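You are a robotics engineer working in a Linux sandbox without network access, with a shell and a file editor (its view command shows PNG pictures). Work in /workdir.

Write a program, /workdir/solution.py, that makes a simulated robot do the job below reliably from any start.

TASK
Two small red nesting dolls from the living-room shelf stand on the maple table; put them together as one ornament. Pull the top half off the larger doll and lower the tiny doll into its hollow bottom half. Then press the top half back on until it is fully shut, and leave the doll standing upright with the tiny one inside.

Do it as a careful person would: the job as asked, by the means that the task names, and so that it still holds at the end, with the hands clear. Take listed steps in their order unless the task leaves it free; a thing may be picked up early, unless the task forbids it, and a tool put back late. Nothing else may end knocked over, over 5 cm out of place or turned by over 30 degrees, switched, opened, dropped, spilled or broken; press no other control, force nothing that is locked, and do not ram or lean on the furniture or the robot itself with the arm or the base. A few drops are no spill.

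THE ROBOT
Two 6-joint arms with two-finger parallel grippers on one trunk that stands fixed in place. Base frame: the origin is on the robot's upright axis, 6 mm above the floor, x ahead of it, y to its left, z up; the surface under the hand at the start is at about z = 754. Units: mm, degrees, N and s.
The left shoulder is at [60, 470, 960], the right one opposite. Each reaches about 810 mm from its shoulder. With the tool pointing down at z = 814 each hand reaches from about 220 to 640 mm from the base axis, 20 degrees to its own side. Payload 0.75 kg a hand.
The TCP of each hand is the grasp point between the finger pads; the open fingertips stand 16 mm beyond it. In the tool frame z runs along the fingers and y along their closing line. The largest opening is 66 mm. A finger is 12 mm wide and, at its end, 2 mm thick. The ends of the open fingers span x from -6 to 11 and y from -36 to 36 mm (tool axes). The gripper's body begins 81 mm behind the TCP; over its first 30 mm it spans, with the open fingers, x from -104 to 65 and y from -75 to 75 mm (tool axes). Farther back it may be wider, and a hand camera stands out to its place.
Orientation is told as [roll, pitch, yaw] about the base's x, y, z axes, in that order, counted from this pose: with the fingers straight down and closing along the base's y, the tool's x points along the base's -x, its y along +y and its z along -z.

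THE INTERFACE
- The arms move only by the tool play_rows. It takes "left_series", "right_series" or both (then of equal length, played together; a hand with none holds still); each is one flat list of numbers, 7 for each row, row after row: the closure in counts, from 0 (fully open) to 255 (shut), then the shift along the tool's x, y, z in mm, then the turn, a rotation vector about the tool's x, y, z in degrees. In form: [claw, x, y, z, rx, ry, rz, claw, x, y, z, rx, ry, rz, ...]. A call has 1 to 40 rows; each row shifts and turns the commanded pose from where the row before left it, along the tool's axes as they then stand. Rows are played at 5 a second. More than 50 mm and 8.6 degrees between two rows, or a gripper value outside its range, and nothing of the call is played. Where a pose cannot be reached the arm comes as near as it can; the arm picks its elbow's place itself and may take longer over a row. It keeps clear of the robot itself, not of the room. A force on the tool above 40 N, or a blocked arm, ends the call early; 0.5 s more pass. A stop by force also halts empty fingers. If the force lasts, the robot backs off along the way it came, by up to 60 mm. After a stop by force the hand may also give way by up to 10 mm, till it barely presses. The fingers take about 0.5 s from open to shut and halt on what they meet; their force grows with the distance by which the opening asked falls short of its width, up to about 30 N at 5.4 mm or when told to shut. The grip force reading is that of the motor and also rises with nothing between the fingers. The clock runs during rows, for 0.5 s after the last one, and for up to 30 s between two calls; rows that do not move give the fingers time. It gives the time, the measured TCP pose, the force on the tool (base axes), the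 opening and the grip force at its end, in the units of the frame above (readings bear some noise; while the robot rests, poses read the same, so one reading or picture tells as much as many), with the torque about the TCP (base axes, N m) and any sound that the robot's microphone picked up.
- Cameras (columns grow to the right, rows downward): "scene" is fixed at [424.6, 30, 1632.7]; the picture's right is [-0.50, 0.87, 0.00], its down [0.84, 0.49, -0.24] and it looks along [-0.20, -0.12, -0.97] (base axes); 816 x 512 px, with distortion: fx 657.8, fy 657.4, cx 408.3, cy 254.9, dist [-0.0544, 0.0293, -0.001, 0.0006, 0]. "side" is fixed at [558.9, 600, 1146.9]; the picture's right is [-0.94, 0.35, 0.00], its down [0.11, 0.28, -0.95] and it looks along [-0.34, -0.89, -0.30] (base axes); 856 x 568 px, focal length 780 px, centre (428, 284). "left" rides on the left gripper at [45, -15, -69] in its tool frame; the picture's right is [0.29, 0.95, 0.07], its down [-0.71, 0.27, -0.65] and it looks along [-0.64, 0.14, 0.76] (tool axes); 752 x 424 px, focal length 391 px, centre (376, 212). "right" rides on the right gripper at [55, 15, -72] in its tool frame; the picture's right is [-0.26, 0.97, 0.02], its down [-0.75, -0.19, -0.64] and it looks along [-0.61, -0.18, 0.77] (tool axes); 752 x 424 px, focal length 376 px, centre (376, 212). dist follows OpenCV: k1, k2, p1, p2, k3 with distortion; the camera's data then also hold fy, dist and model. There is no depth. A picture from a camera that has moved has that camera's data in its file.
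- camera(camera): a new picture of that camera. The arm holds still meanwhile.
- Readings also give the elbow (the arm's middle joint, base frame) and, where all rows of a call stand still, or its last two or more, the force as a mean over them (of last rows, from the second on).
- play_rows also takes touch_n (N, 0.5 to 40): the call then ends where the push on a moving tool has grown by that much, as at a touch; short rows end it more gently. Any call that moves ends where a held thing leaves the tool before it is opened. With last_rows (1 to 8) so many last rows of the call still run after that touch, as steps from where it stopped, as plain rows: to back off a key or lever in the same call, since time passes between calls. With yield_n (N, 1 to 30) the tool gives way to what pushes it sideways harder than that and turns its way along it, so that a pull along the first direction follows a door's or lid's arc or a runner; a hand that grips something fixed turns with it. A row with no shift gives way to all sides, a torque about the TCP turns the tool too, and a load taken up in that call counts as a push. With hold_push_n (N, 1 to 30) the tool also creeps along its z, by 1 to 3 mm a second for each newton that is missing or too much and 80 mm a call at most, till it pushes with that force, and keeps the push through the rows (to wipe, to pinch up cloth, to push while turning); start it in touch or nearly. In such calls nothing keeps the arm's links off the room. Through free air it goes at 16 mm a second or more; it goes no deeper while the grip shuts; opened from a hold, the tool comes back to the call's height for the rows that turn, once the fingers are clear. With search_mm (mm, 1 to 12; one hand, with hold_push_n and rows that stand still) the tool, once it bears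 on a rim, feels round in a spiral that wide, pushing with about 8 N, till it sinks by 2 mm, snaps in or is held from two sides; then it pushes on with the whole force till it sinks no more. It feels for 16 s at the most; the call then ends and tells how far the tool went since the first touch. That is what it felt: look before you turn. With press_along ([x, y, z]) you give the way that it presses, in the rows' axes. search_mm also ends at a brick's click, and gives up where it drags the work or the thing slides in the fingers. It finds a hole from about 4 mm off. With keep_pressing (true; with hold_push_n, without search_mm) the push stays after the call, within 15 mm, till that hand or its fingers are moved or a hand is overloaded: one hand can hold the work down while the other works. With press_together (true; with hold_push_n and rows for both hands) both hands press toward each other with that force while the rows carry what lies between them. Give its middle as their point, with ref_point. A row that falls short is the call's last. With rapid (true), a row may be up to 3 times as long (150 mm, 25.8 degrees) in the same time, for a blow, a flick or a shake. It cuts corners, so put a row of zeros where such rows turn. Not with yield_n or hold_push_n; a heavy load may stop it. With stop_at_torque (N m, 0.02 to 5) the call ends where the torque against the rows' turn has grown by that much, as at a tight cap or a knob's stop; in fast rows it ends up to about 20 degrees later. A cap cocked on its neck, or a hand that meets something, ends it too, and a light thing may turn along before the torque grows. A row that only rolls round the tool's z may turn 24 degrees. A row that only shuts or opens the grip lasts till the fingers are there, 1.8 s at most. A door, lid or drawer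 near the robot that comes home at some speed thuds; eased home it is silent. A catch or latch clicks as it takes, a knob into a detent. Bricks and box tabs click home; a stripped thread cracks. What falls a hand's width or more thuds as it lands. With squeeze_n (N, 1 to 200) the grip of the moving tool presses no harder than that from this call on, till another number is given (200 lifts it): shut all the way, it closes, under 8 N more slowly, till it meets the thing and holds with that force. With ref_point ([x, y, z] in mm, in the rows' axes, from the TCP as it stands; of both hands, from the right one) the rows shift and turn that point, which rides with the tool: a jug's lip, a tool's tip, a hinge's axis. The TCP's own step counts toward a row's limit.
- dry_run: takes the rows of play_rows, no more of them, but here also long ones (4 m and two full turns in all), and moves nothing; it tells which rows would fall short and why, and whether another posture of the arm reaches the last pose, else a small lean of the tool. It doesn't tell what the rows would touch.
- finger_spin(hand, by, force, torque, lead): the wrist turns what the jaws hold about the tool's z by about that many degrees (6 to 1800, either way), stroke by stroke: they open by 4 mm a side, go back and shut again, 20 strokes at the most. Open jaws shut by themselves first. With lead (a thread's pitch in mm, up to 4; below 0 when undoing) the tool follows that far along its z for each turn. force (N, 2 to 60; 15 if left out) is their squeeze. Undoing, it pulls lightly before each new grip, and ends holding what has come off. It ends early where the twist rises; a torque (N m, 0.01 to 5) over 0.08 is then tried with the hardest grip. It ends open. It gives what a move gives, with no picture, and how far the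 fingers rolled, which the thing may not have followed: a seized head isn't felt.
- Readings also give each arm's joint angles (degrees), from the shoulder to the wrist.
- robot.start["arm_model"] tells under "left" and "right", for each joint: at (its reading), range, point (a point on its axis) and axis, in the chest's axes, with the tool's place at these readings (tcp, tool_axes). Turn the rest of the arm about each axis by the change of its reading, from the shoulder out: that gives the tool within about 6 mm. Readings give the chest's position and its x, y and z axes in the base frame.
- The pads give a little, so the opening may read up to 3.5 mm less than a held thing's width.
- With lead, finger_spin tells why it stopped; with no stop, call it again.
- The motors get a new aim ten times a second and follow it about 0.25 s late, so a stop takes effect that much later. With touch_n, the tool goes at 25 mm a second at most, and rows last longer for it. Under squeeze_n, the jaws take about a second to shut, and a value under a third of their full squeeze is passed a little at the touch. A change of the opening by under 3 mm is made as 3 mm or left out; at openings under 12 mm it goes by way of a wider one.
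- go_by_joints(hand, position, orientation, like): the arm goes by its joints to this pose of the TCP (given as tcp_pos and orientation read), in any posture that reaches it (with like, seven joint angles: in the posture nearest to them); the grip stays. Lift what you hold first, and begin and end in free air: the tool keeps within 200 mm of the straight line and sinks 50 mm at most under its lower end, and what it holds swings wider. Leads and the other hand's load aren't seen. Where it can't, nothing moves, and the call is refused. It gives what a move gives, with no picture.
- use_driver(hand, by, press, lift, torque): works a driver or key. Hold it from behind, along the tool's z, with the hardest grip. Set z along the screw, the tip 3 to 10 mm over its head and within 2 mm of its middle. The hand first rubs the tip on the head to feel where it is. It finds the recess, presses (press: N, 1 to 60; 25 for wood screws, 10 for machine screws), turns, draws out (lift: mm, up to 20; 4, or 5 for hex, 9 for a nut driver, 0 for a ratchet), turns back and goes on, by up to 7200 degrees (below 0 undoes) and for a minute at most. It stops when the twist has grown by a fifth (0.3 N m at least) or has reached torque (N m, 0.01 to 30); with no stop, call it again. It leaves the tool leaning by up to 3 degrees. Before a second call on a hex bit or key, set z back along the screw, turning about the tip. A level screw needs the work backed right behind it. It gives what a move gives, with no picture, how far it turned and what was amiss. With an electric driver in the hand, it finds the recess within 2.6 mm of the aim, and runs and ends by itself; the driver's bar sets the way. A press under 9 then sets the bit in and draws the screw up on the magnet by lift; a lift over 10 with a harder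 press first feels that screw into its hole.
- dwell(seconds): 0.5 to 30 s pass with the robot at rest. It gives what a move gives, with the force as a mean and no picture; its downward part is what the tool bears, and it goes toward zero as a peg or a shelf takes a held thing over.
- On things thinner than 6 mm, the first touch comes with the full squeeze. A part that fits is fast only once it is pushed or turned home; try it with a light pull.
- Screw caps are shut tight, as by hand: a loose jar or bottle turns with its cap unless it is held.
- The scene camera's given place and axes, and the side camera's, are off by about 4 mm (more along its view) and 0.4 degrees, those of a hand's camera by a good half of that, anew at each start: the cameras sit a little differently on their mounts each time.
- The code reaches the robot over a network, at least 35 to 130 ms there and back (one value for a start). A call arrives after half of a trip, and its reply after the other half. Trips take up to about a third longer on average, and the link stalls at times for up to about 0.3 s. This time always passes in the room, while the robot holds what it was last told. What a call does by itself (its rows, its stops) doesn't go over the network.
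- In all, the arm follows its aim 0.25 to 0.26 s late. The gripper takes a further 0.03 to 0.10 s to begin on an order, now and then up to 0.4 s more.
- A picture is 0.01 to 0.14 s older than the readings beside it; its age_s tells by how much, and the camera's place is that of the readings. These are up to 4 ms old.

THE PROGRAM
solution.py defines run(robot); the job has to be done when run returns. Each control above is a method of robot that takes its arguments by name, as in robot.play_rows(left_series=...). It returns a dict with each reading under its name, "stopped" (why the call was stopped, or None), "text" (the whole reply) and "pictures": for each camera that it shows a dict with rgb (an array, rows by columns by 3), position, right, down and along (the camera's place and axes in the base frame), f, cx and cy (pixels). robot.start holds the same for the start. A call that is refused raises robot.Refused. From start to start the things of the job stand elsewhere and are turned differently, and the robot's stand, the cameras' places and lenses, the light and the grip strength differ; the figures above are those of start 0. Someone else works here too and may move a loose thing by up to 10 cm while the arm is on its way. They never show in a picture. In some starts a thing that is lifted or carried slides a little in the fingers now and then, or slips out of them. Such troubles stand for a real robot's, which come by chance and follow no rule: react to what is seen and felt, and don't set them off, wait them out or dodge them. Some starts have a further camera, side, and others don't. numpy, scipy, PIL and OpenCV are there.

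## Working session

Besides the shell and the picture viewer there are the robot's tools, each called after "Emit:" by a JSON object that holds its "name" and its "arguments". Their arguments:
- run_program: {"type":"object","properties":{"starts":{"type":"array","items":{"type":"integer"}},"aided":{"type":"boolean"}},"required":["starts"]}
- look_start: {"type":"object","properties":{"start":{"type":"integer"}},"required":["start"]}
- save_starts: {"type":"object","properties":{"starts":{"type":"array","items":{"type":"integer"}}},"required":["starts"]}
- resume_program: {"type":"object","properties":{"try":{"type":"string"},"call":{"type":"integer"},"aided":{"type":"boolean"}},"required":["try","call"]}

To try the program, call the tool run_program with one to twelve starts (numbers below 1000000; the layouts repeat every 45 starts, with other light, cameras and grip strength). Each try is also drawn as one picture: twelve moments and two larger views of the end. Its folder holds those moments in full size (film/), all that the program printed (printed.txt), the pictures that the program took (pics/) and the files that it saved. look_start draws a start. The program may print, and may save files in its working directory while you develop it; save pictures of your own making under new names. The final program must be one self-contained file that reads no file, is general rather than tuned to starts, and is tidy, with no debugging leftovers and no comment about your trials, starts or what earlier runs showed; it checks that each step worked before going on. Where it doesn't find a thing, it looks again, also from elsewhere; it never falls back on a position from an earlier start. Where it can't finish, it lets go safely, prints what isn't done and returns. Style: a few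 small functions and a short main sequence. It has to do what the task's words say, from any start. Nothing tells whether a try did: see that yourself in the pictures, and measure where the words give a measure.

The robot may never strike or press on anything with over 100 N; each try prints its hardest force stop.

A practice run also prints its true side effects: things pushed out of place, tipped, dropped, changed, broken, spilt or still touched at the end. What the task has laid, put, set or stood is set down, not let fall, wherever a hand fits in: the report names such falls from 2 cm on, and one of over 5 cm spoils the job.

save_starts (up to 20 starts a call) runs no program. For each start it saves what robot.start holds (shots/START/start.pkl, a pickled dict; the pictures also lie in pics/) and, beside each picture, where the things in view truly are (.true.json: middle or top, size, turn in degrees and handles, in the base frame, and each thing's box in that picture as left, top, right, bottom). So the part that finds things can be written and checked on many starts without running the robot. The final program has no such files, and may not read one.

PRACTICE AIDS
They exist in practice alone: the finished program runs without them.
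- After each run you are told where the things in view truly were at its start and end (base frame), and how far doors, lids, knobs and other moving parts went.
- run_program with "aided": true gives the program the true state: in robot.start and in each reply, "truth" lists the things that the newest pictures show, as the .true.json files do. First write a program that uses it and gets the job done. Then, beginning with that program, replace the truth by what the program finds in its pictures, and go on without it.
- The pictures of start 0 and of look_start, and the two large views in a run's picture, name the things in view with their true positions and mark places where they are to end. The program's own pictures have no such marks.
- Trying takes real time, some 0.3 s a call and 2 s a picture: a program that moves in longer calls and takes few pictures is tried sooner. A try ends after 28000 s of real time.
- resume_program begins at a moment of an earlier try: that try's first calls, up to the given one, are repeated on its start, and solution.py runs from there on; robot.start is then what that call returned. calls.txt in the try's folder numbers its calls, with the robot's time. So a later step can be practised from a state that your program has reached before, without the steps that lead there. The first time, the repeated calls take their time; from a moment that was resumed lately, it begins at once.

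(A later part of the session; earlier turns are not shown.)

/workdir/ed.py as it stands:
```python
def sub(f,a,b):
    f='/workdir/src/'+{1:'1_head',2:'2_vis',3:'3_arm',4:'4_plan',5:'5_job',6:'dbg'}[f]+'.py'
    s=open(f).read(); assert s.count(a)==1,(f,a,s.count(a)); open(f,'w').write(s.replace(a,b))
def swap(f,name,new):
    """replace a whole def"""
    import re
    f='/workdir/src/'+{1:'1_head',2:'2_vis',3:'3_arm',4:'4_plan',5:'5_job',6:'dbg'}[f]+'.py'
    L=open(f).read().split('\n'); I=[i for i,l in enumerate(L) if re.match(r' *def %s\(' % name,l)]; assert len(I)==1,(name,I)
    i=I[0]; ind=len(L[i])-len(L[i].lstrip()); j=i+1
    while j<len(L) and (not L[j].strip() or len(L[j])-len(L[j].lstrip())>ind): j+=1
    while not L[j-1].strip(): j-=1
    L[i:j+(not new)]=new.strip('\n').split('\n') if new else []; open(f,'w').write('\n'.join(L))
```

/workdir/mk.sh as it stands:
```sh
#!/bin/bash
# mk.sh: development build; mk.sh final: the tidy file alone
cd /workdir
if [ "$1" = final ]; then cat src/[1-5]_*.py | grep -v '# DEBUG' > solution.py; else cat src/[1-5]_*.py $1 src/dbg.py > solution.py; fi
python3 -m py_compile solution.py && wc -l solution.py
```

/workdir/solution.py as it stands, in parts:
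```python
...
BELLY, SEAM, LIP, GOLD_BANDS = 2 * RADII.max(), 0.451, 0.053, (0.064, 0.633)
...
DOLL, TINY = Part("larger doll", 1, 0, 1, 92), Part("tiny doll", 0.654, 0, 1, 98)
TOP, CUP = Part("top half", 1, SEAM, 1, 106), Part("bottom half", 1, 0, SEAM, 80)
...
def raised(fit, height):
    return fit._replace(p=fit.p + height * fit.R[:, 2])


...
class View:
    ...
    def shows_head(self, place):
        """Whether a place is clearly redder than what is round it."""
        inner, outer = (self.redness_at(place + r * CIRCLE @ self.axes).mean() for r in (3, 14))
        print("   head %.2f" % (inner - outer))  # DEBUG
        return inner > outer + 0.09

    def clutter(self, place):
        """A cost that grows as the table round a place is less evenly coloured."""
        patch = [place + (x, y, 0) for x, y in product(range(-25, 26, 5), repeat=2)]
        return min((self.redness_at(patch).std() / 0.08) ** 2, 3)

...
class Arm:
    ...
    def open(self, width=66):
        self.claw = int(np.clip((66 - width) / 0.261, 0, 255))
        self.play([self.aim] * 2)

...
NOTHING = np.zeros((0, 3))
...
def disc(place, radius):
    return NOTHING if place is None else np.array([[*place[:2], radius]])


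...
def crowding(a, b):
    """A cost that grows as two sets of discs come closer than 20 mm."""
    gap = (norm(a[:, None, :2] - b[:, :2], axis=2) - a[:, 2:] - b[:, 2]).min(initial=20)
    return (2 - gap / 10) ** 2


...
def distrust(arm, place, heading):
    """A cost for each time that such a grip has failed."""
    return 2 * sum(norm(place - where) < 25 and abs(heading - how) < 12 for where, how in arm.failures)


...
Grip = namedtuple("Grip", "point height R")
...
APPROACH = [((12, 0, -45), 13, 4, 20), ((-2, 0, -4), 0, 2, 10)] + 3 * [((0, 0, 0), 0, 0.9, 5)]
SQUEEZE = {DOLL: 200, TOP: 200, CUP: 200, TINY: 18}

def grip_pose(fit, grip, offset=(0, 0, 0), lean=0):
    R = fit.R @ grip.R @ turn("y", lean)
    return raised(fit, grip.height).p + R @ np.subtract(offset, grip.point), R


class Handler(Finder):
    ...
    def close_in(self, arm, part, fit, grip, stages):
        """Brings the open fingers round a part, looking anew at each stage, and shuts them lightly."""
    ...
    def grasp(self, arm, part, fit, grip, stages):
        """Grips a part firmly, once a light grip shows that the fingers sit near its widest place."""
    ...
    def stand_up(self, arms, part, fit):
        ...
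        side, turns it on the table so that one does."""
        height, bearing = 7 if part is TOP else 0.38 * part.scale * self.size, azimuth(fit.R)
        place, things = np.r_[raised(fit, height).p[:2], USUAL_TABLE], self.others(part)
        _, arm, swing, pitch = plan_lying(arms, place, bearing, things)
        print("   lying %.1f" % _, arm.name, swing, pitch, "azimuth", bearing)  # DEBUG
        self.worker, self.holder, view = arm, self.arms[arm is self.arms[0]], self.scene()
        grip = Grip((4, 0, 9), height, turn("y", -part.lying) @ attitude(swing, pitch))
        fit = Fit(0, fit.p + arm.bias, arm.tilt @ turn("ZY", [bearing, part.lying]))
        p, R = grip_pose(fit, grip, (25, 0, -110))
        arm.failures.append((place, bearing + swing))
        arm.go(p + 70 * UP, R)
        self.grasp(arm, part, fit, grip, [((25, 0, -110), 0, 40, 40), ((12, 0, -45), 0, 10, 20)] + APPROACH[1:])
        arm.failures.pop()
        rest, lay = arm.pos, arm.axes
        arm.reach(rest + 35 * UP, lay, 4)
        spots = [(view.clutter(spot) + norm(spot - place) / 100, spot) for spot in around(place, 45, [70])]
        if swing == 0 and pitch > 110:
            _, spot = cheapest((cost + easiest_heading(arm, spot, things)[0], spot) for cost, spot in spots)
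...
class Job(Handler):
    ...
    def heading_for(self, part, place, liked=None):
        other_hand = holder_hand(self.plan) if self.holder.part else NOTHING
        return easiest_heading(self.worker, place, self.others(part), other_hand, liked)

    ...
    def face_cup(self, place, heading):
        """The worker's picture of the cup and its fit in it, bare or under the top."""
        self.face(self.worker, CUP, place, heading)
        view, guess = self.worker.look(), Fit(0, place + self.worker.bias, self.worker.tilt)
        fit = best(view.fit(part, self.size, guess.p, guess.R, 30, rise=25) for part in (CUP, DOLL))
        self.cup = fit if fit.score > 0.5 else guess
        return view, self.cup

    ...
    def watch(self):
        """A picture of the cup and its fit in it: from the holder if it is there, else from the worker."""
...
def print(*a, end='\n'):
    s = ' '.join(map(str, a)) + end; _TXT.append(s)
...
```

Emit:
{"name": "run_program", "arguments": {"starts": [193,194,195,196,197,198,199,200,202,203,204,205], "aided": true}}

```text
start 193: the program ran to its end; ended at 206 s after 176 calls; force stops 0; side effects: none; picture: runs/091_start193/film.png
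truly, at the start (base frame, mm): second smallest nesting doll middle [444.0, 98.0, 782.0], turned 77.0 degrees; smallest nesting doll middle [539.0, 112.0, 786.0], turned 110.0 degrees; top of the second smallest nesting doll middle [444.0, 98.0, 809.0], turned 77.0 degrees; poetry book middle [583.0, -210.0, 800.0], turned 117.0 degrees; travel book middle [583.0, -210.0, 779.0], turned 130.0 degrees; tumbler middle [541.0, 404.0, 813.0], turned 102.0 degrees
truly, at the end (base frame, mm): second smallest nesting doll middle [444.0, 98.0, 782.0], turned 82.0 degrees; smallest nesting doll middle [442.0, 98.0, 790.0], turned 112.0 degrees; top of the second smallest nesting doll middle [444.0, 98.0, 809.0], turned 81.0 degrees; tumbler middle [541.0, 404.0, 813.0], turned 102.0 degrees; poetry book middle [583.0, -210.0, 800.0], turned 117.0 degrees; travel book middle [583.0, -210.0, 779.0], turned 130.0 degrees
pop 65.8; snap 175.6; Done: the doll stands shut, with the tiny one inside.

start 194: the program ran to its end; ended at 251 s after 209 calls; force stops 0; side effects: none; picture: runs/091_start194/film.png
truly, at the start (base frame, mm): second smallest nesting doll middle [409.0, 9.0, 768.0], turned 95.0 degrees; smallest nesting doll middle [451.0, -114.0, 772.0], turned 11.0 degrees; top of the second smallest nesting doll middle [409.0, 9.0, 794.0], turned 95.0 degrees; poetry book middle [510.0, -327.0, 788.0], turned 86.0 degrees; travel book middle [511.0, -327.0, 767.0], turned 99.0 degrees
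truly, at the end (base frame, mm): second smallest nesting doll middle [408.0, 7.0, 768.0], turned 93.0 degrees; smallest nesting doll middle [408.0, 8.0, 776.0], turned -49.0 degrees; poetry book middle [510.0, -327.0, 788.0], turned 86.0 degrees; travel book middle [511.0, -327.0, 767.0], turned 99.0 degrees; top of the second smallest nesting doll middle [408.0, 7.0, 794.0], turned 92.0 degrees; tumbler middle [653.0, 309.0, 801.0], turned 107.0 degrees
pop 62.8; Trouble: the right camera does not show the tiny doll where it should be; snap 219.6; Done: the doll stands shut, with the tiny one inside.

start 195: the program ran to its end; ended at 213 s after 169 calls; force stops 0; side effects: none; picture: runs/091_start195/film.png
truly, at the start (base frame, mm): second smallest nesting doll middle [434.0, 47.0, 775.0], turned 80.0 degrees; smallest nesting doll middle [541.0, -31.0, 779.0], turned 167.0 degrees; top of the second smallest nesting doll middle [434.0, 47.0, 801.0], turned 80.0 degrees; poetry book middle [568.0, -276.0, 794.0], turned 65.0 degrees; travel book middle [568.0, -276.0, 773.0], turned 78.0 degrees; tumbler middle [570.0, 333.0, 807.0], turned 84.0 degrees
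truly, at the end (base frame, mm): second smallest nesting doll middle [434.0, 45.0, 775.0], turned 78.0 degrees; smallest nesting doll middle [435.0, 46.0, 783.0], turned 170.0 degrees; top of the second smallest nesting doll middle [434.0, 45.0, 801.0], turned 80.0 degrees; poetry book middle [568.0, -276.0, 794.0], turned 65.0 degrees; tumbler middle [570.0, 333.0, 807.0], turned 84.0 degrees; travel book middle [568.0, -276.0, 773.0], turned 78.0 degrees; tea timer middle [705.0, 211.0, 823.0], turned 93.0 degrees
pop 71.6; snap 181.3; Done: the doll stands shut, with the tiny one inside.

start 196: the program ran to its end; ended at 318 s after 267 calls; force stops 0; side effects: none; picture: runs/091_start196/film.png
truly, at the start (base frame, mm): second smallest nesting doll middle [431.0, 62.0, 782.0], turned 75.0 degrees; smallest nesting doll middle [417.0, -72.0, 786.0], turned -137.0 degrees; top of the second smallest nesting doll middle [431.0, 62.0, 809.0], turned 75.0 degrees; tumbler middle [521.0, 401.0, 813.0], turned 40.0 degrees; tea timer middle [668.0, 241.0, 830.0], turned 144.0 degrees; poetry book middle [601.0, -247.0, 800.0], turned 121.0 degrees
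truly, at the end (base frame, mm): second smallest nesting doll middle [429.0, 65.0, 782.0], turned 76.0 degrees; smallest nesting doll middle [428.0, 64.0, 790.0], turned -133.0 degrees; top of the second smallest nesting doll middle [429.0, 65.0, 809.0], turned 73.0 degrees; tumbler middle [521.0, 401.0, 813.0], turned 40.0 degrees; poetry book middle [601.0, -247.0, 800.0], turned 121.0 degrees; travel book middle [602.0, -247.0, 779.0], turned 134.0 degrees; tea timer middle [668.0, 241.0, 830.0], turned 144.0 degrees
pop 68.2; Trouble: the fingers have slid off the top; snap 289.6; Done: the doll stands shut, with the tiny one inside.

start 197: the program ran to its end; ended at 227 s after 189 calls; force stops 0; side effects: none; picture: runs/091_start197/film.png
truly, at the start (base frame, mm): second smallest nesting doll middle [425.0, 39.0, 775.0], turned 86.0 degrees; smallest nesting doll middle [403.0, -132.0, 779.0], turned 102.0 degrees; top of the second smallest nesting doll middle [425.0, 39.0, 800.0], turned 86.0 degrees; tea timer middle [673.0, 147.0, 825.0], turned 98.0 degrees; tumbler middle [605.0, 341.0, 808.0], turned 89.0 degrees
truly, at the end (base frame, mm): second smallest nesting doll middle [425.0, 40.0, 775.0], turned 88.0 degrees; smallest nesting doll middle [424.0, 40.0, 783.0], turned 103.0 degrees; poetry book middle [566.0, -289.0, 795.0], turned 137.0 degrees; top of the second smallest nesting doll middle [425.0, 40.0, 800.0], turned 90.0 degrees; travel book middle [566.0, -289.0, 774.0], turned 150.0 degrees; tumbler middle [605.0, 341.0, 808.0], turned 89.0 degrees; mug middle [614.0, 448.0, 810.0], turned 171.0 degrees; tea timer middle [673.0, 147.0, 825.0], turned 98.0 degrees
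pop 66.3; snap 193.2; Done: the doll stands shut, with the tiny one inside.

start 198: the program ran to its end; ended at 235 s after 197 calls; force stops 0; side effects: none; picture: runs/091_start198/film.png
truly, at the start (base frame, mm): second smallest nesting doll middle [499.0, 42.0, 769.0], turned 70.0 degrees; smallest nesting doll middle [570.0, -145.0, 773.0], turned -91.0 degrees; top of the second smallest nesting doll middle [499.0, 42.0, 796.0], turned 70.0 degrees; poetry book middle [609.0, -285.0, 788.0], turned 62.0 degrees; travel book middle [609.0, -286.0, 767.0], turned 75.0 degrees; tumbler middle [596.0, 321.0, 801.0], turned 81.0 degrees
truly, at the end (base frame, mm): second smallest nesting doll middle [499.0, 39.0, 769.0], turned 51.0 degrees; smallest nesting doll middle [501.0, 38.0, 778.0], turned -10.0 degrees; tumbler middle [596.0, 321.0, 801.0], turned 81.0 degrees; poetry book middle [609.0, -285.0, 788.0], turned 62.0 degrees; top of the second smallest nesting doll middle [499.0, 39.0, 796.0], turned 69.0 degrees; travel book middle [609.0, -286.0, 767.0], turned 75.0 degrees
pop 63.1; snap 204.7; Done: the doll stands shut, with the tiny one inside.

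start 199: the program ran to its end; ended at 276 s after 224 calls; force stops 0; side effects: none; picture: runs/091_start199/film.png
truly, at the start (base frame, mm): second smallest nesting doll middle [440.0, 101.0, 773.0], turned 69.0 degrees; smallest nesting doll middle [382.0, -66.0, 778.0], turned -86.0 degrees; top of the second smallest nesting doll middle [440.0, 101.0, 801.0], turned 69.0 degrees; poetry book middle [620.0, -250.0, 791.0], turned 68.0 degrees; travel book middle [620.0, -250.0, 770.0], turned 81.0 degrees; tea timer middle [640.0, 259.0, 821.0], turned 50.0 degrees
truly, at the end (base frame, mm): second smallest nesting doll middle [433.0, 102.0, 773.0], turned 72.0 degrees; smallest nesting doll middle [432.0, 103.0, 782.0], turned -77.0 degrees; top of the second smallest nesting doll middle [433.0, 102.0, 801.0], turned 65.0 degrees; tumbler middle [567.0, 438.0, 804.0], turned 109.0 degrees; poetry book middle [620.0, -250.0, 791.0], turned 68.0 degrees; tea timer middle [640.0, 259.0, 821.0], turned 50.0 degrees; travel book middle [620.0, -250.0, 770.0], turned 81.0 degrees; napkin middle [588.0, -497.0, 760.0], its own corners [[694.0, -593.0, 759.0], [694.0, -587.0, 760.0], [687.0, -589.0, 761.0], [684.0, -592.0, 762.0]], 26% lying open
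pop 29.5; Trouble: the fingers have gripped the seam; snap 245.9; Done: the doll stands shut, with the tiny one inside.

start 200: the program ran to its end; ended at 269 s after 236 calls; force stops 0; side effects: none; picture: runs/091_start200/film.png
truly, at the start (base frame, mm): second smallest nesting doll middle [409.0, 63.0, 767.0], turned 80.0 degrees; smallest nesting doll middle [394.0, -34.0, 771.0], turned 129.0 degrees; top of the second smallest nesting doll middle [409.0, 63.0, 792.0], turned 80.0 degrees; poetry book middle [540.0, -227.0, 787.0], turned 72.0 degrees; travel book middle [541.0, -227.0, 766.0], turned 85.0 degrees; tumbler middle [558.0, 320.0, 800.0], turned 89.0 degrees; tea timer middle [684.0, 244.0, 816.0], turned 89.0 degrees
truly, at the end (base frame, mm): second smallest nesting doll middle [407.0, 64.0, 767.0], turned 75.0 degrees; smallest nesting doll middle [405.0, 64.0, 775.0], turned 151.0 degrees; top of the second smallest nesting doll middle [407.0, 64.0, 792.0], turned 78.0 degrees; poetry book middle [540.0, -227.0, 787.0], turned 72.0 degrees; travel book middle [541.0, -227.0, 766.0], turned 85.0 degrees; tumbler middle [558.0, 320.0, 800.0], turned 89.0 degrees; tea timer middle [684.0, 244.0, 816.0], turned 89.0 degrees; napkin middle [574.0, -523.0, 756.0], its own corners [[680.0, -620.0, 754.0], [680.0, -614.0, 756.0], [672.0, -616.0, 757.0], [669.0, -619.0, 758.0]], 26% lying open
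pop 77.0; snap 238.4; Done: the doll stands shut, with the tiny one inside.

start 202: the program ran to its end; ended at 479 s after 378 calls; force stops 0; side effects: none; picture: runs/091_start202/film.png
truly, at the start (base frame, mm): second smallest nesting doll middle [420.0, 55.0, 771.0], turned 73.0 degrees; smallest nesting doll middle [322.0, 37.0, 775.0], turned -53.0 degrees; top of the second smallest nesting doll middle [420.0, 55.0, 796.0], turned 73.0 degrees; poetry book middle [577.0, -204.0, 791.0], turned 39.0 degrees; travel book middle [577.0, -205.0, 770.0], turned 52.0 degrees; tumbler middle [516.0, 339.0, 804.0], turned 88.0 degrees; tea timer middle [605.0, 262.0, 821.0], turned 136.0 degrees
truly, at the end (base frame, mm): second smallest nesting doll middle [422.0, 55.0, 771.0], turned 74.0 degrees; smallest nesting doll middle [421.0, 54.0, 779.0], turned 115.0 degrees; tumbler middle [516.0, 339.0, 804.0], turned 88.0 degrees; top of the second smallest nesting doll middle [422.0, 55.0, 796.0], turned 72.0 degrees; poetry book middle [577.0, -204.0, 791.0], turned 39.0 degrees; tea timer middle [605.0, 262.0, 821.0], turned 136.0 degrees; travel book middle [577.0, -205.0, 770.0], turned 52.0 degrees; teaspoon middle [641.0, 370.0, 765.0], turned 103.0 degrees
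pop 53.1; Trouble: the fingers have gripped the seam; snap 64.5; pop 116.3; Trouble: the right camera does not show the tiny doll where it should be; Trouble: the tiny doll had fallen over; snap 449.0; Done: the doll stands shut, with the tiny one inside.

start 203: the program ran to its end; ended at 485 s after 334 calls; force stops 0; side effects: none; picture: runs/091_start203/film.png
truly, at the start (base frame, mm): second smallest nesting doll middle [423.0, 10.0, 776.0], turned 77.0 degrees; smallest nesting doll middle [548.0, -17.0, 780.0], turned 48.0 degrees; top of the second smallest nesting doll middle [423.0, 10.0, 801.0], turned 77.0 degrees; poetry book middle [546.0, -313.0, 796.0], turned 85.0 degrees; travel book middle [546.0, -313.0, 775.0], turned 98.0 degrees; tumbler middle [562.0, 296.0, 809.0], turned 134.0 degrees; tea timer middle [655.0, 159.0, 825.0], turned 84.0 degrees
truly, at the end (base frame, mm): second smallest nesting doll middle [424.0, 9.0, 776.0], turned 79.0 degrees; smallest nesting doll middle [424.0, 10.0, 784.0], turned 60.0 degrees; poetry book middle [546.0, -313.0, 796.0], turned 85.0 degrees; travel book middle [546.0, -313.0, 775.0], turned 98.0 degrees; tumbler middle [562.0, 296.0, 809.0], turned 134.0 degrees; top of the second smallest nesting doll middle [424.0, 9.0, 801.0], turned -1.0 degrees; mug middle [630.0, 402.0, 810.0], turned -102.0 degrees; tea timer middle [655.0, 159.0, 825.0], turned 84.0 degrees; mug middle [578.0, 576.0, 810.0], turned 137.0 degrees
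pop 57.0; Trouble: the right camera does not show the tiny doll where it should be; Trouble: stopped in row 3 (right hand): the held thing left the tool; Trouble: the top half had fallen over; snap 454.4; Done: the doll stands shut, with the tiny one inside.

start 204: the program ran to its end; ended at 233 s after 194 calls; force stops 0; side effects: none; picture: runs/091_start204/film.png
truly, at the start (base frame, mm): second smallest nesting doll middle [429.0, 97.0, 779.0], turned 108.0 degrees; smallest nesting doll middle [506.0, 25.0, 784.0], turned 137.0 degrees; top of the second smallest nesting doll middle [429.0, 97.0, 807.0], turned 108.0 degrees; poetry book middle [606.0, -179.0, 798.0], turned 71.0 degrees; travel book middle [606.0, -179.0, 777.0], turned 84.0 degrees; tea timer middle [651.0, 234.0, 827.0], turned 145.0 degrees
truly, at the end (base frame, mm): second smallest nesting doll middle [429.0, 98.0, 779.0], turned 109.0 degrees; smallest nesting doll middle [430.0, 97.0, 788.0], turned 136.0 degrees; top of the second smallest nesting doll middle [429.0, 98.0, 807.0], turned 113.0 degrees; poetry book middle [606.0, -179.0, 798.0], turned 71.0 degrees; travel book middle [606.0, -179.0, 777.0], turned 84.0 degrees; tea timer middle [651.0, 234.0, 827.0], turned 145.0 degrees
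pop 70.8; snap 198.5; Done: the doll stands shut, with the tiny one inside.

start 205: the program ran to its end; ended at 231 s after 199 calls; force stops 0; side effects: none; picture: runs/091_start205/film.png
truly, at the start (base frame, mm): second smallest nesting doll middle [488.0, -46.0, 783.0], turned 75.0 degrees; smallest nesting doll middle [462.0, -229.0, 787.0], turned -37.0 degrees; top of the second smallest nesting doll middle [488.0, -46.0, 808.0], turned 75.0 degrees; tea timer middle [737.0, 101.0, 832.0], turned 85.0 degrees; tumbler middle [678.0, 250.0, 815.0], turned 37.0 degrees
truly, at the end (base frame, mm): second smallest nesting doll middle [491.0, -47.0, 783.0], turned 73.0 degrees; smallest nesting doll middle [491.0, -48.0, 790.0], turned -35.0 degrees; top of the second smallest nesting doll middle [491.0, -47.0, 808.0], turned 73.0 degrees; poetry book middle [659.0, -404.0, 802.0], turned 59.0 degrees; tumbler middle [678.0, 250.0, 815.0], turned 37.0 degrees; travel book middle [659.0, -404.0, 781.0], turned 72.0 degrees
pop 65.2; snap 201.5; Done: the doll stands shut, with the tiny one inside.
```

```bash
cd /workdir; ./L 91.202 | grep -v '^ H ' | head -48; echo ----; ./L 91.199 | head -10; echo ----; ./L 91.196 '> pull' 30 | cut -c1-150
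```

```text
 > find tiny doll larger doll
 survey [323 34 14] [421 53 23] tin [323 34] lar [420 52]
 plan 1.5 right [420.6 52.7 760.0] 80 -85
 > take right larger doll [420.6 52.7 760.0] 80
 caliper right 29.3 H 52.4
 caliper right 29.3 H 52.4
 light larger doll -0.4
 HEARD pop 53.1
 took H 52.4 w 28.1 bias [1.3 2.5 -1.8]
Trouble: the fingers have gripped the seam
 > recover
 HEARD snap 64.5
 > find tiny doll larger doll
 survey [323 34 14] [423 54 23] tin [323 34] lar [422 53]
 plan 1.5 right [422.7 53.8 760.0] 80 -85
 > take right larger doll [422.7 53.8 760.0] 80
 light larger doll -1.2
 took H 52.4 w 27.4 bias [-1.4 -0.5 -1.1]
 > take left larger doll [422.7 53.8 760.0] -85
 light larger doll 0.0
 took H 52.4 w 28.9 bias [-5.6 -5.3 -0.6]
 > pull
 HEARD pop 116.3
 survey [323 34 14] tin [323 34]
 > set_down [465.6 -25.2 760.0] 80
 > carry [464.3 -25.7 758.9] 80 48
 > find tiny doll
 survey [323 34 14] [460 -28 23] top [459 -28] tin [323 34]
 > take right tiny doll [323.1 34.3 760.0] 35
Trouble: the right camera does not show the tiny doll where it should be
 > recover
 > find tiny doll
 survey [460 -28 23] [320 -42 12] top [460 -28] tin [319 -41]
 > take right tiny doll [319.8 -41.6 760.0] 80
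 > stand_up tiny doll
 lying 0.1 left 0 126 azimuth 94.64041602108755
 light tiny doll 0.1
 > set_down [367.4 -4.6 760.0] 0
 > carry [361.9 -9.9 759.4] 0 48
Trouble: the tiny doll had fallen over
 > recover
 > find tiny doll
 survey [352 -12 15] [460 -28 23] top [460 -28] tin [351 -11]
 > take right tiny doll [351.6 -11.9 760.0] 80
 light tiny doll -1.0
 took H 52.4 w 17.1 bias [4.1 8.9 4.5]
 > carry [405.5 -18.7 750.5] 80 48
 > take left bottom half [422.7 53.8 760.0] -85
----
 > find tiny doll larger doll
 survey [379 -63 17] [434 100 25] tin [378 -63] lar [434 100]
 plan 1.4 right [434.2 100.3 760.0] 80 -85
 > take right larger doll [434.2 100.3 760.0] 80
 caliper right 32.9 H 58.7
 HEARD pop 29.5
 caliper right 32.9 H 58.7
 light larger doll -0.4
 took H 58.7 w 31.8 bias [3.5 -3.7 4.7]
Trouble: the fingers have gripped the seam
----
 > pull
 . l 69.7 [424.2 67.7 788.3] w 31.5 F [-2 3 0]
 . r 72.0 [435.0 62.4 835.5] w 14.8 F [0 2 -5]
 . r 73.1 [435.9 62.5 835.9] w 22.8 F [2 4 -4]
 . r 75.5 [432.5 45.9 863.7] w 22.8 F [13 14 -8]
 . r 77.3 [429.2 29.0 905.4] w 22.8 F [13 15 -7]
Trouble: the fingers have slid off the top
 > recover
 . pic 18 sec[428,63,783]/5 sma[417,-72,786]/0 top[428,61,811]/5
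 . r 78.5 [429.1 28.5 904.8] w 37.6 F [15 16 -5]
 . r 80.9 [424.9 10.5 934.4] w 37.6 F [13 14 -6]
 . r 82.6 [422.3 -7.3 976.4] w 37.6 F [14 14 -4]
 . r 83.7 [422.1 -7.8 975.9] w 37.6 F [-7 -6 -3]
 . r 87.7 [299.7 -283.2 994.4] w 37.6 F [11 10 1]
 . pic 19 sec[428,63,783]/5 sma[417,-72,786]/0 top[428,61,811]/5
 . pic 20 sec[428,63,783]/5 sma[417,-72,786]/0 top[428,61,811]/5
 . fit top half 0.85 [422.0 56.8 793.9] moved [-0.2 -2.8 -0.1] tilt [4.1 -0.5] H 59.1
 . l 89.1 [422.8 65.4 788.7] w 45.6 F [-7 6 0]
 . l 91.4 [425.2 84.9 817.5] w 45.6 F [12 -8 -10]
 . l 93.0 [425.9 104.2 858.8] w 45.6 F [13 -10 -9]
 . l 94.4 [424.3 105.2 891.1] w 45.6 F [-1 0 -10]
 . l 100.0 [297.8 280.3 989.4] w 45.6 F [0 -2 -9]
 > find larger doll tiny doll
 . pic 21 sec[428,64,782]/0 sma[417,-72,786]/0 top[428,65,811]/0
 survey [428 57 25] [419 -78 17] lar [427 57] tin [419 -77]
 plan 2.0 right [427.8 57.4 760.0] 75 -90
 > take right larger doll [427.8 57.4 760.0] 75
 . r 101.3 [299.5 -284.1 993.4] w 65.7 F [8 8 -1]
 . r 104.9 [407.1 -9.6 859.0] w 65.7 F [-12 -14 3]
 . pic 22 sec[428,64,782]/0 sma[417,-72,786]/0 top[428,65,811]/0
```

```bash
cd /workdir && ./L 91.202 'take right tiny' 34 | cut -c1-140; ./L 91.196 'take right' 90 | grep -vE 'fit' | sed -n '/light/,/> pull/p' | cut -c1-120 | tail -32
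```

```text
 > take right tiny doll [323.1 34.3 760.0] 35
 . r 134.4 [455.3 -59.7 853.9] w 66.1 F [17 12 -8]
 . r 140.8 [257.8 -16.0 852.3] w 66.1 F [-4 -18 2]
 . pic 29 sec[422,55,771]/0 sma[322,37,775]/0 top[464,-27,773]/0
 . fit tiny doll 0.75 [335.2 24.8 750.7] moved [13.2 -9.7 -8.5] tilt [-3.4 -0.0] H 52.4
 . fit tiny doll 0.41 [318.5 17.2 769.5] moved [23.6 -17.6 -0.1] tilt [-23.0 95.9] H 52.4
 . fit tiny doll 0.45 [317.3 15.7 773.2] moved [18.8 -5.5 3.7] tilt [-27.1 93.6] H 52.4
 . fit tiny doll 0.44 [356.6 33.4 752.2] moved [48.3 22.2 -17.3] tilt [-34.5 95.2] H 52.4
 . fit tiny doll 0.34 [365.5 34.6 754.2] moved [43.6 27.1 -15.3] tilt [-84.1 72.5] H 52.4
 . fit tiny doll 0.36 [357.9 31.1 760.9] moved [22.4 20.0 -8.6] tilt [-89.9 69.7] H 52.4
 . fit tiny doll 0.24 [366.2 36.1 754.6] moved [20.7 15.1 -14.9] tilt [-121.8 32.2] H 52.4
 . fit tiny doll 0.61 [349.1 33.6 766.1] moved [-0.1 -1.0 -3.5] tilt [117.3 28.9] H 52.4
 . fit tiny doll 0.59 [348.5 33.4 766.4] moved [2.9 -14.7 -3.1] tilt [116.3 30.0] H 52.4
 . fit tiny doll 0.59 [348.4 33.6 766.1] moved [12.7 -24.5 -3.4] tilt [115.4 31.7] H 52.4
 . fit tiny doll 0.30 [331.5 48.0 786.0] moved [9.3 -13.8 16.5] tilt [81.1 67.9] H 52.4
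 . fit tiny doll 0.29 [334.9 36.6 753.1] moved [26.3 -21.7 -16.5] tilt [49.1 86.0] H 52.4
 . fit tiny doll 0.33 [326.7 24.9 760.7] moved [28.1 -23.5 -8.8] tilt [27.0 96.0] H 52.4
 . r 146.1 [256.5 -15.0 852.3] w 36.9 F [-2 -7 4]
 . r 148.4 [308.4 8.9 817.0] w 36.9 F [-6 -16 4]
 . pic 30 sec[422,55,771]/0 sma[319,-51,767]/98 top[464,-27,773]/0
 . fit tiny doll 0.12 [364.5 17.2 767.7] moved [29.3 -7.6 16.9] tilt [-2.4 0.2] H 52.4
 . fit tiny doll 0.33 [388.6 27.8 774.7] moved [53.4 3.0 23.9] tilt [-0.9 -0.4] H 52.4
Trouble: the right camera does not show the tiny doll where it should be
 > recover
 . pic 31 sec[422,55,771]/0 sma[320,-51,767]/98 top[464,-27,773]/0
 . r 150.4 [308.9 8.9 817.0] w 50.9 F [-6 -16 5]
 . r 152.8 [297.7 3.8 850.5] w 50.9 F [7 17 -8]
 . r 154.6 [285.6 -3.7 897.0] w 50.9 F [6 16 -6]
 . r 155.5 [286.6 -3.8 897.6] w 50.9 F [2 5 1]
 . r 159.7 [299.0 -279.9 993.6] w 50.9 F [10 10 0]
 . pic 32 sec[422,55,771]/0 sma[320,-51,767]/98 top[464,-27,773]/0
 . pic 33 sec[422,55,771]/0 sma[320,-51,767]/98 top[464,-27,773]/0
 . fit top half 0.36 [421.5 44.0 782.1] moved [4.4 -2.2 -1.3] tilt [-0.3 1.3] H 52.4
 . l 160.9 [416.4 54.0 781.8] w 28.9 F [-3 2 0]
 light larger doll -1.6
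 . r 41.4 [434.0 58.9 814.5] w 30.8 F [8 9 0]
 took H 59.1 w 30.8 bias [2.2 6.9 7.0]
 > take left larger doll [431.7 54.7 760.0] -95
 . l 42.3 [316.5 159.2 1079.7] w 66.1 F [0 -1 1]
 . l 48.1 [436.2 134.1 854.7] w 66.1 F [-14 9 2]
 . pic 12 sec[429,65,782]/1 sma[417,-72,786]/0 top[429,65,810]/1
 . l 49.7 [436.1 134.0 854.8] w 50.9 F [-8 5 2]
 . l 52.2 [431.4 102.4 814.2] w 50.9 F [2 -1 4]
 . pic 13 sec[429,65,782]/1 sma[417,-72,786]/0 top[429,65,810]/1
 . l 54.7 [425.6 70.1 791.7] w 50.9 F [-11 7 6]
 . pic 14 sec[429,65,782]/1 sma[417,-72,786]/0 top[429,65,810]/1
 . l 56.0 [423.9 66.4 789.5] w 50.9 F [2 0 -2]
 . l 57.0 [423.8 66.6 789.4] w 50.9 F [3 -1 -2]
 . l 57.9 [423.8 66.6 789.4] w 50.9 F [5 -3 -3]
 . l 58.9 [423.8 66.6 789.4] w 50.9 F [5 -3 -2]
 . l 59.9 [423.8 66.6 789.4] w 50.9 F [6 -3 -3]
 . l 60.8 [423.9 67.5 787.0] w 50.9 F [10 -5 -4]
 . l 61.8 [425.1 66.5 788.6] w 50.9 F [-3 2 -3]
 . l 62.7 [425.1 66.5 788.6] w 50.9 F [1 -2 -3]
 . l 63.7 [425.0 66.5 788.5] w 50.9 F [9 -6 -4]
 . l 64.7 [424.7 66.8 788.2] w 50.9 F [8 -6 -5]
 . pic 15 sec[429,65,782]/1 sma[417,-72,786]/0 top[429,65,810]/1
 . l 67.3 [424.3 67.7 788.4] w 31.9 F [4 -3 -1]
 light larger doll -1.2
 HEARD pop 68.2
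 . l 68.2 [424.3 67.7 788.4] w 31.5 F [4 -3 0]
 took H 59.1 w 31.5 bias [-8.1 6.9 4.9]
 . pic 16 sec[429,65,782]/1 sma[417,-72,786]/0 top[429,65,810]/1
 . pic 17 sec[429,65,782]/1 sma[417,-72,786]/0 top[429,65,810]/1
 . held [13.0 -0.5 15.8] [-0.7 -0.7] 30.8
 > pull
```

```bash
cd /workdir && ./mk.sh final && awk 'length>110{print FILENAME":"FNR": "length}' src/[1-5]_*.py | head -30; awk 'length>110' solution.py; echo ---; grep -nE 'print|DBG|DEBUG|truth|open\(.[a-z]|pickle|start [0-9]' solution.py; python3 -m pyflakes solution.py 2>&1 | head; python3 - <<'E'
import ast,re
s=open('/workdir/solution.py').read(); t=ast.parse(s)
F=[(n.end_lineno-n.lineno+1,n.name) for n in ast.walk(t) if isinstance(n,ast.FunctionDef)]
print(len(F),sorted(F)[-8:])
for _,n in F:
    if len(re.findall(r'\b%s\b'%n,s))<2: print('unused',n)
for n in set(re.findall(r'\b[A-Z][A-Z_]{2,}\b',s)):
    if len(re.findall(r'\b%s\b'%n,s))<2: print('unused',n)
E
```

```text
1396 solution.py
src/4_plan.py:55: 111
src/4_plan.py:96: 111
src/5_job.py:68: 112
src/5_job.py:69: 165
src/5_job.py:163: 114
src/5_job.py:180: 115
src/5_job.py:217: 137
src/5_job.py:256: 116
src/5_job.py:284: 112
src/5_job.py:341: 113
src/5_job.py:411: 113
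src/5_job.py:421: 111
src/5_job.py:438: 211
src/5_job.py:686: 112
    return (strain_at(arm, place + 20 * UP - R @ TIP, R) + (heading / 100) ** 2 + distrust(arm, place, heading)
        options.append((cost + (abs(pitch - 126) / 8 if swing == 0 and pitch > 110 else 8), arm, swing, pitch))
        found = {part: spots[k][0] for part, k in zip(parts, linear_sum_assignment(costs)[1]) if k < len(spots)}
            fit = self.close_in(arm, DOLL, fit, Grip((4, 0, 10), 0.33 * self.size, R), APPROACH[2 * self.sized:3])
        return np.vstack([NOTHING] + [disc(self.places[part], 17 * part.scale) for part in self.parts - set(parts)])
        self.grasp(arm, part, fit, grip, [((25, 0, -110), 0, 40, 40), ((12, 0, -45), 0, 10, 20)] + APPROACH[1:])
            cost += crowding(disc(spot, 17), np.vstack(ways)) + view.clutter(spot) + norm(spot - self.home) / 100
        arm, cup, doubt = (self.holder, self.holder.load, 8) if self.holder.part else (self.worker, self.cup, 20)
        self.nested, self.places[TINY] = view.shows_head(raised(cup, SEAM * self.size + 7).p), self.places[CUP]
        view, cup = self.watch() if self.holder.part else self.face_cup(place, self.heading_for(part, place)[1])
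---
492:    def open(self, width=66):
502:        self.open(self.width + by)
562:def footprint(place, heading, shape):
599:            + crowding(footprint(place, heading, HAND_AT_TABLE), arm.obstacles))
605:                + crowding(footprint(place, heading, HAND_AT_TABLE), things)
606:                + crowding(footprint(place, heading, WHOLE_HAND), other_hand)
616:        cost += crowding(footprint(place, heading, HAND_AT_SEAM), things)
621:            cost += crowding(footprint(place, facing, WHOLE_HAND), things)
627:    return NOTHING if plan.alone else footprint(plan.place, plan.holder_heading, WHOLE_HAND)
992:        ways = [footprint(plan.place, plan.heading, HAND_AT_SEAM)]
995:            ways += [footprint(self.places[other], heading, HAND_AT_TABLE), disc(self.places[other], 30)]
1387:            print("Done: the doll stands shut, with the tiny one inside.")
1390:            print(f"Trouble: {trouble}")
1395:    print("Not done:", "the tiny doll is not inside the larger one." if not job.nested else
python3.13: No module named pyflakes
133 [(21, 'close_doll'), (21, 'pry'), (21, 'take_stock'), (23, 'look_at'), (23, 'run'), (24, 'heads'), (24, 'hold_halves'), (30, 'stand_up')]
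unused run
unused TCP
unused MORPH_CLOSE
unused MORPH_OPEN
unused MORPH_TOPHAT
```

```bash
cd /workdir && cp solution.py /tmp/before.py && python3 - <<'E'
from ed import *
sub(4,'''(heading / 100) ** 2 + distrust(arm, place, heading)
            + crowding(''','''(heading / 100) ** 2
            + distrust(arm, place, heading)
            + crowding(''')
sub(4,'''        options.append((cost + (abs(pitch - 126) / 8 if swing == 0 and pitch > 110 else 8), arm, swing, pitch))
''','''        cost += abs(pitch - 126) / 8 if swing == 0 and pitch > 110 else 8
        options.append((cost, arm, swing, pitch))
''')
sub(5,'''        found = {part: spots[k][0] for part, k in zip(parts, linear_sum_assignment(costs)[1]) if k < len(spots)}
''','''        matches = zip(parts, linear_sum_assignment(costs)[1])
        found = {part: spots[k][0] for part, k in matches if k < len(spots)}
''')
sub(5,'''            fit = self.close_in(arm, DOLL, fit, Grip((4, 0, 10), 0.33 * self.size, R), APPROACH[2 * self.sized:3])
''','''            grip = Grip((4, 0, 10), 0.33 * self.size, R)
            fit = self.close_in(arm, DOLL, fit, grip, APPROACH[2 * self.sized:3])
''')
sub(5,'''        return np.vstack([NOTHING] + [disc(self.places[part], 17 * part.scale) for part in self.parts - set(parts)])
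''','''        discs = [disc(self.places[part], 17 * part.scale) for part in self.parts - set(parts)]
        return np.vstack([NOTHING] + discs)
''')
sub(5,'''        self.grasp(arm, part, fit, grip, [((25, 0, -110), 0, 40, 40), ((12, 0, -45), 0, 10, 20)] + APPROACH[1:])
''','''        self.grasp(arm, part, fit, grip, LONG_APPROACH)
''')
sub(5,"        p, R = grip_pose(fit, grip, (25, 0, -110))\n","        p, R = grip_pose(fit, grip, LONG_APPROACH[0][0])\n")
sub(5,"SQUEEZE = {","LONG_APPROACH = [((25, 0, -110), 0, 40, 40), ((12, 0, -45), 0, 10, 20)] + APPROACH[1:]\nSQUEEZE = {")
sub(5,'''            cost += crowding(disc(spot, 17), np.vstack(ways)) + view.clutter(spot) + norm(spot - self.home) / 100
            options.append((cost, heading, spot))
''','''            cost += crowding(disc(spot, 17), np.vstack(ways)) + view.clutter(spot)
            options.append((cost + norm(spot - self.home) / 100, heading, spot))
''')
sub(5,'''        arm, cup, doubt = (self.holder, self.holder.load, 8) if self.holder.part else (self.worker, self.cup, 20)
''','''        holder = self.holder
        arm, cup, doubt = (holder, holder.load, 8) if holder.part else (self.worker, self.cup, 20)
''')
sub(5,'''        self.nested, self.places[TINY] = view.shows_head(raised(cup, SEAM * self.size + 7).p), self.places[CUP]
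''','''        self.nested = view.shows_head(raised(cup, SEAM * self.size + 7).p)
        self.places[TINY] = self.places[CUP]
''')
sub(5,'''        view, cup = self.watch() if self.holder.part else self.face_cup(place, self.heading_for(part, place)[1])
''','''        heading = self.heading_for(part, place)[1]
        view, cup = self.watch() if self.holder.part else self.face_cup(place, heading)
''')
E
./mk.sh final; awk 'length>110' solution.py; diff /tmp/before.py solution.py | grep -c '^[<>]'; rm -rf src_092; cp -r src src_092; md5sum solution.py
```

```text
1405 solution.py
33
84382cdf3087a5065bc827297bc356ed  solution.py
```

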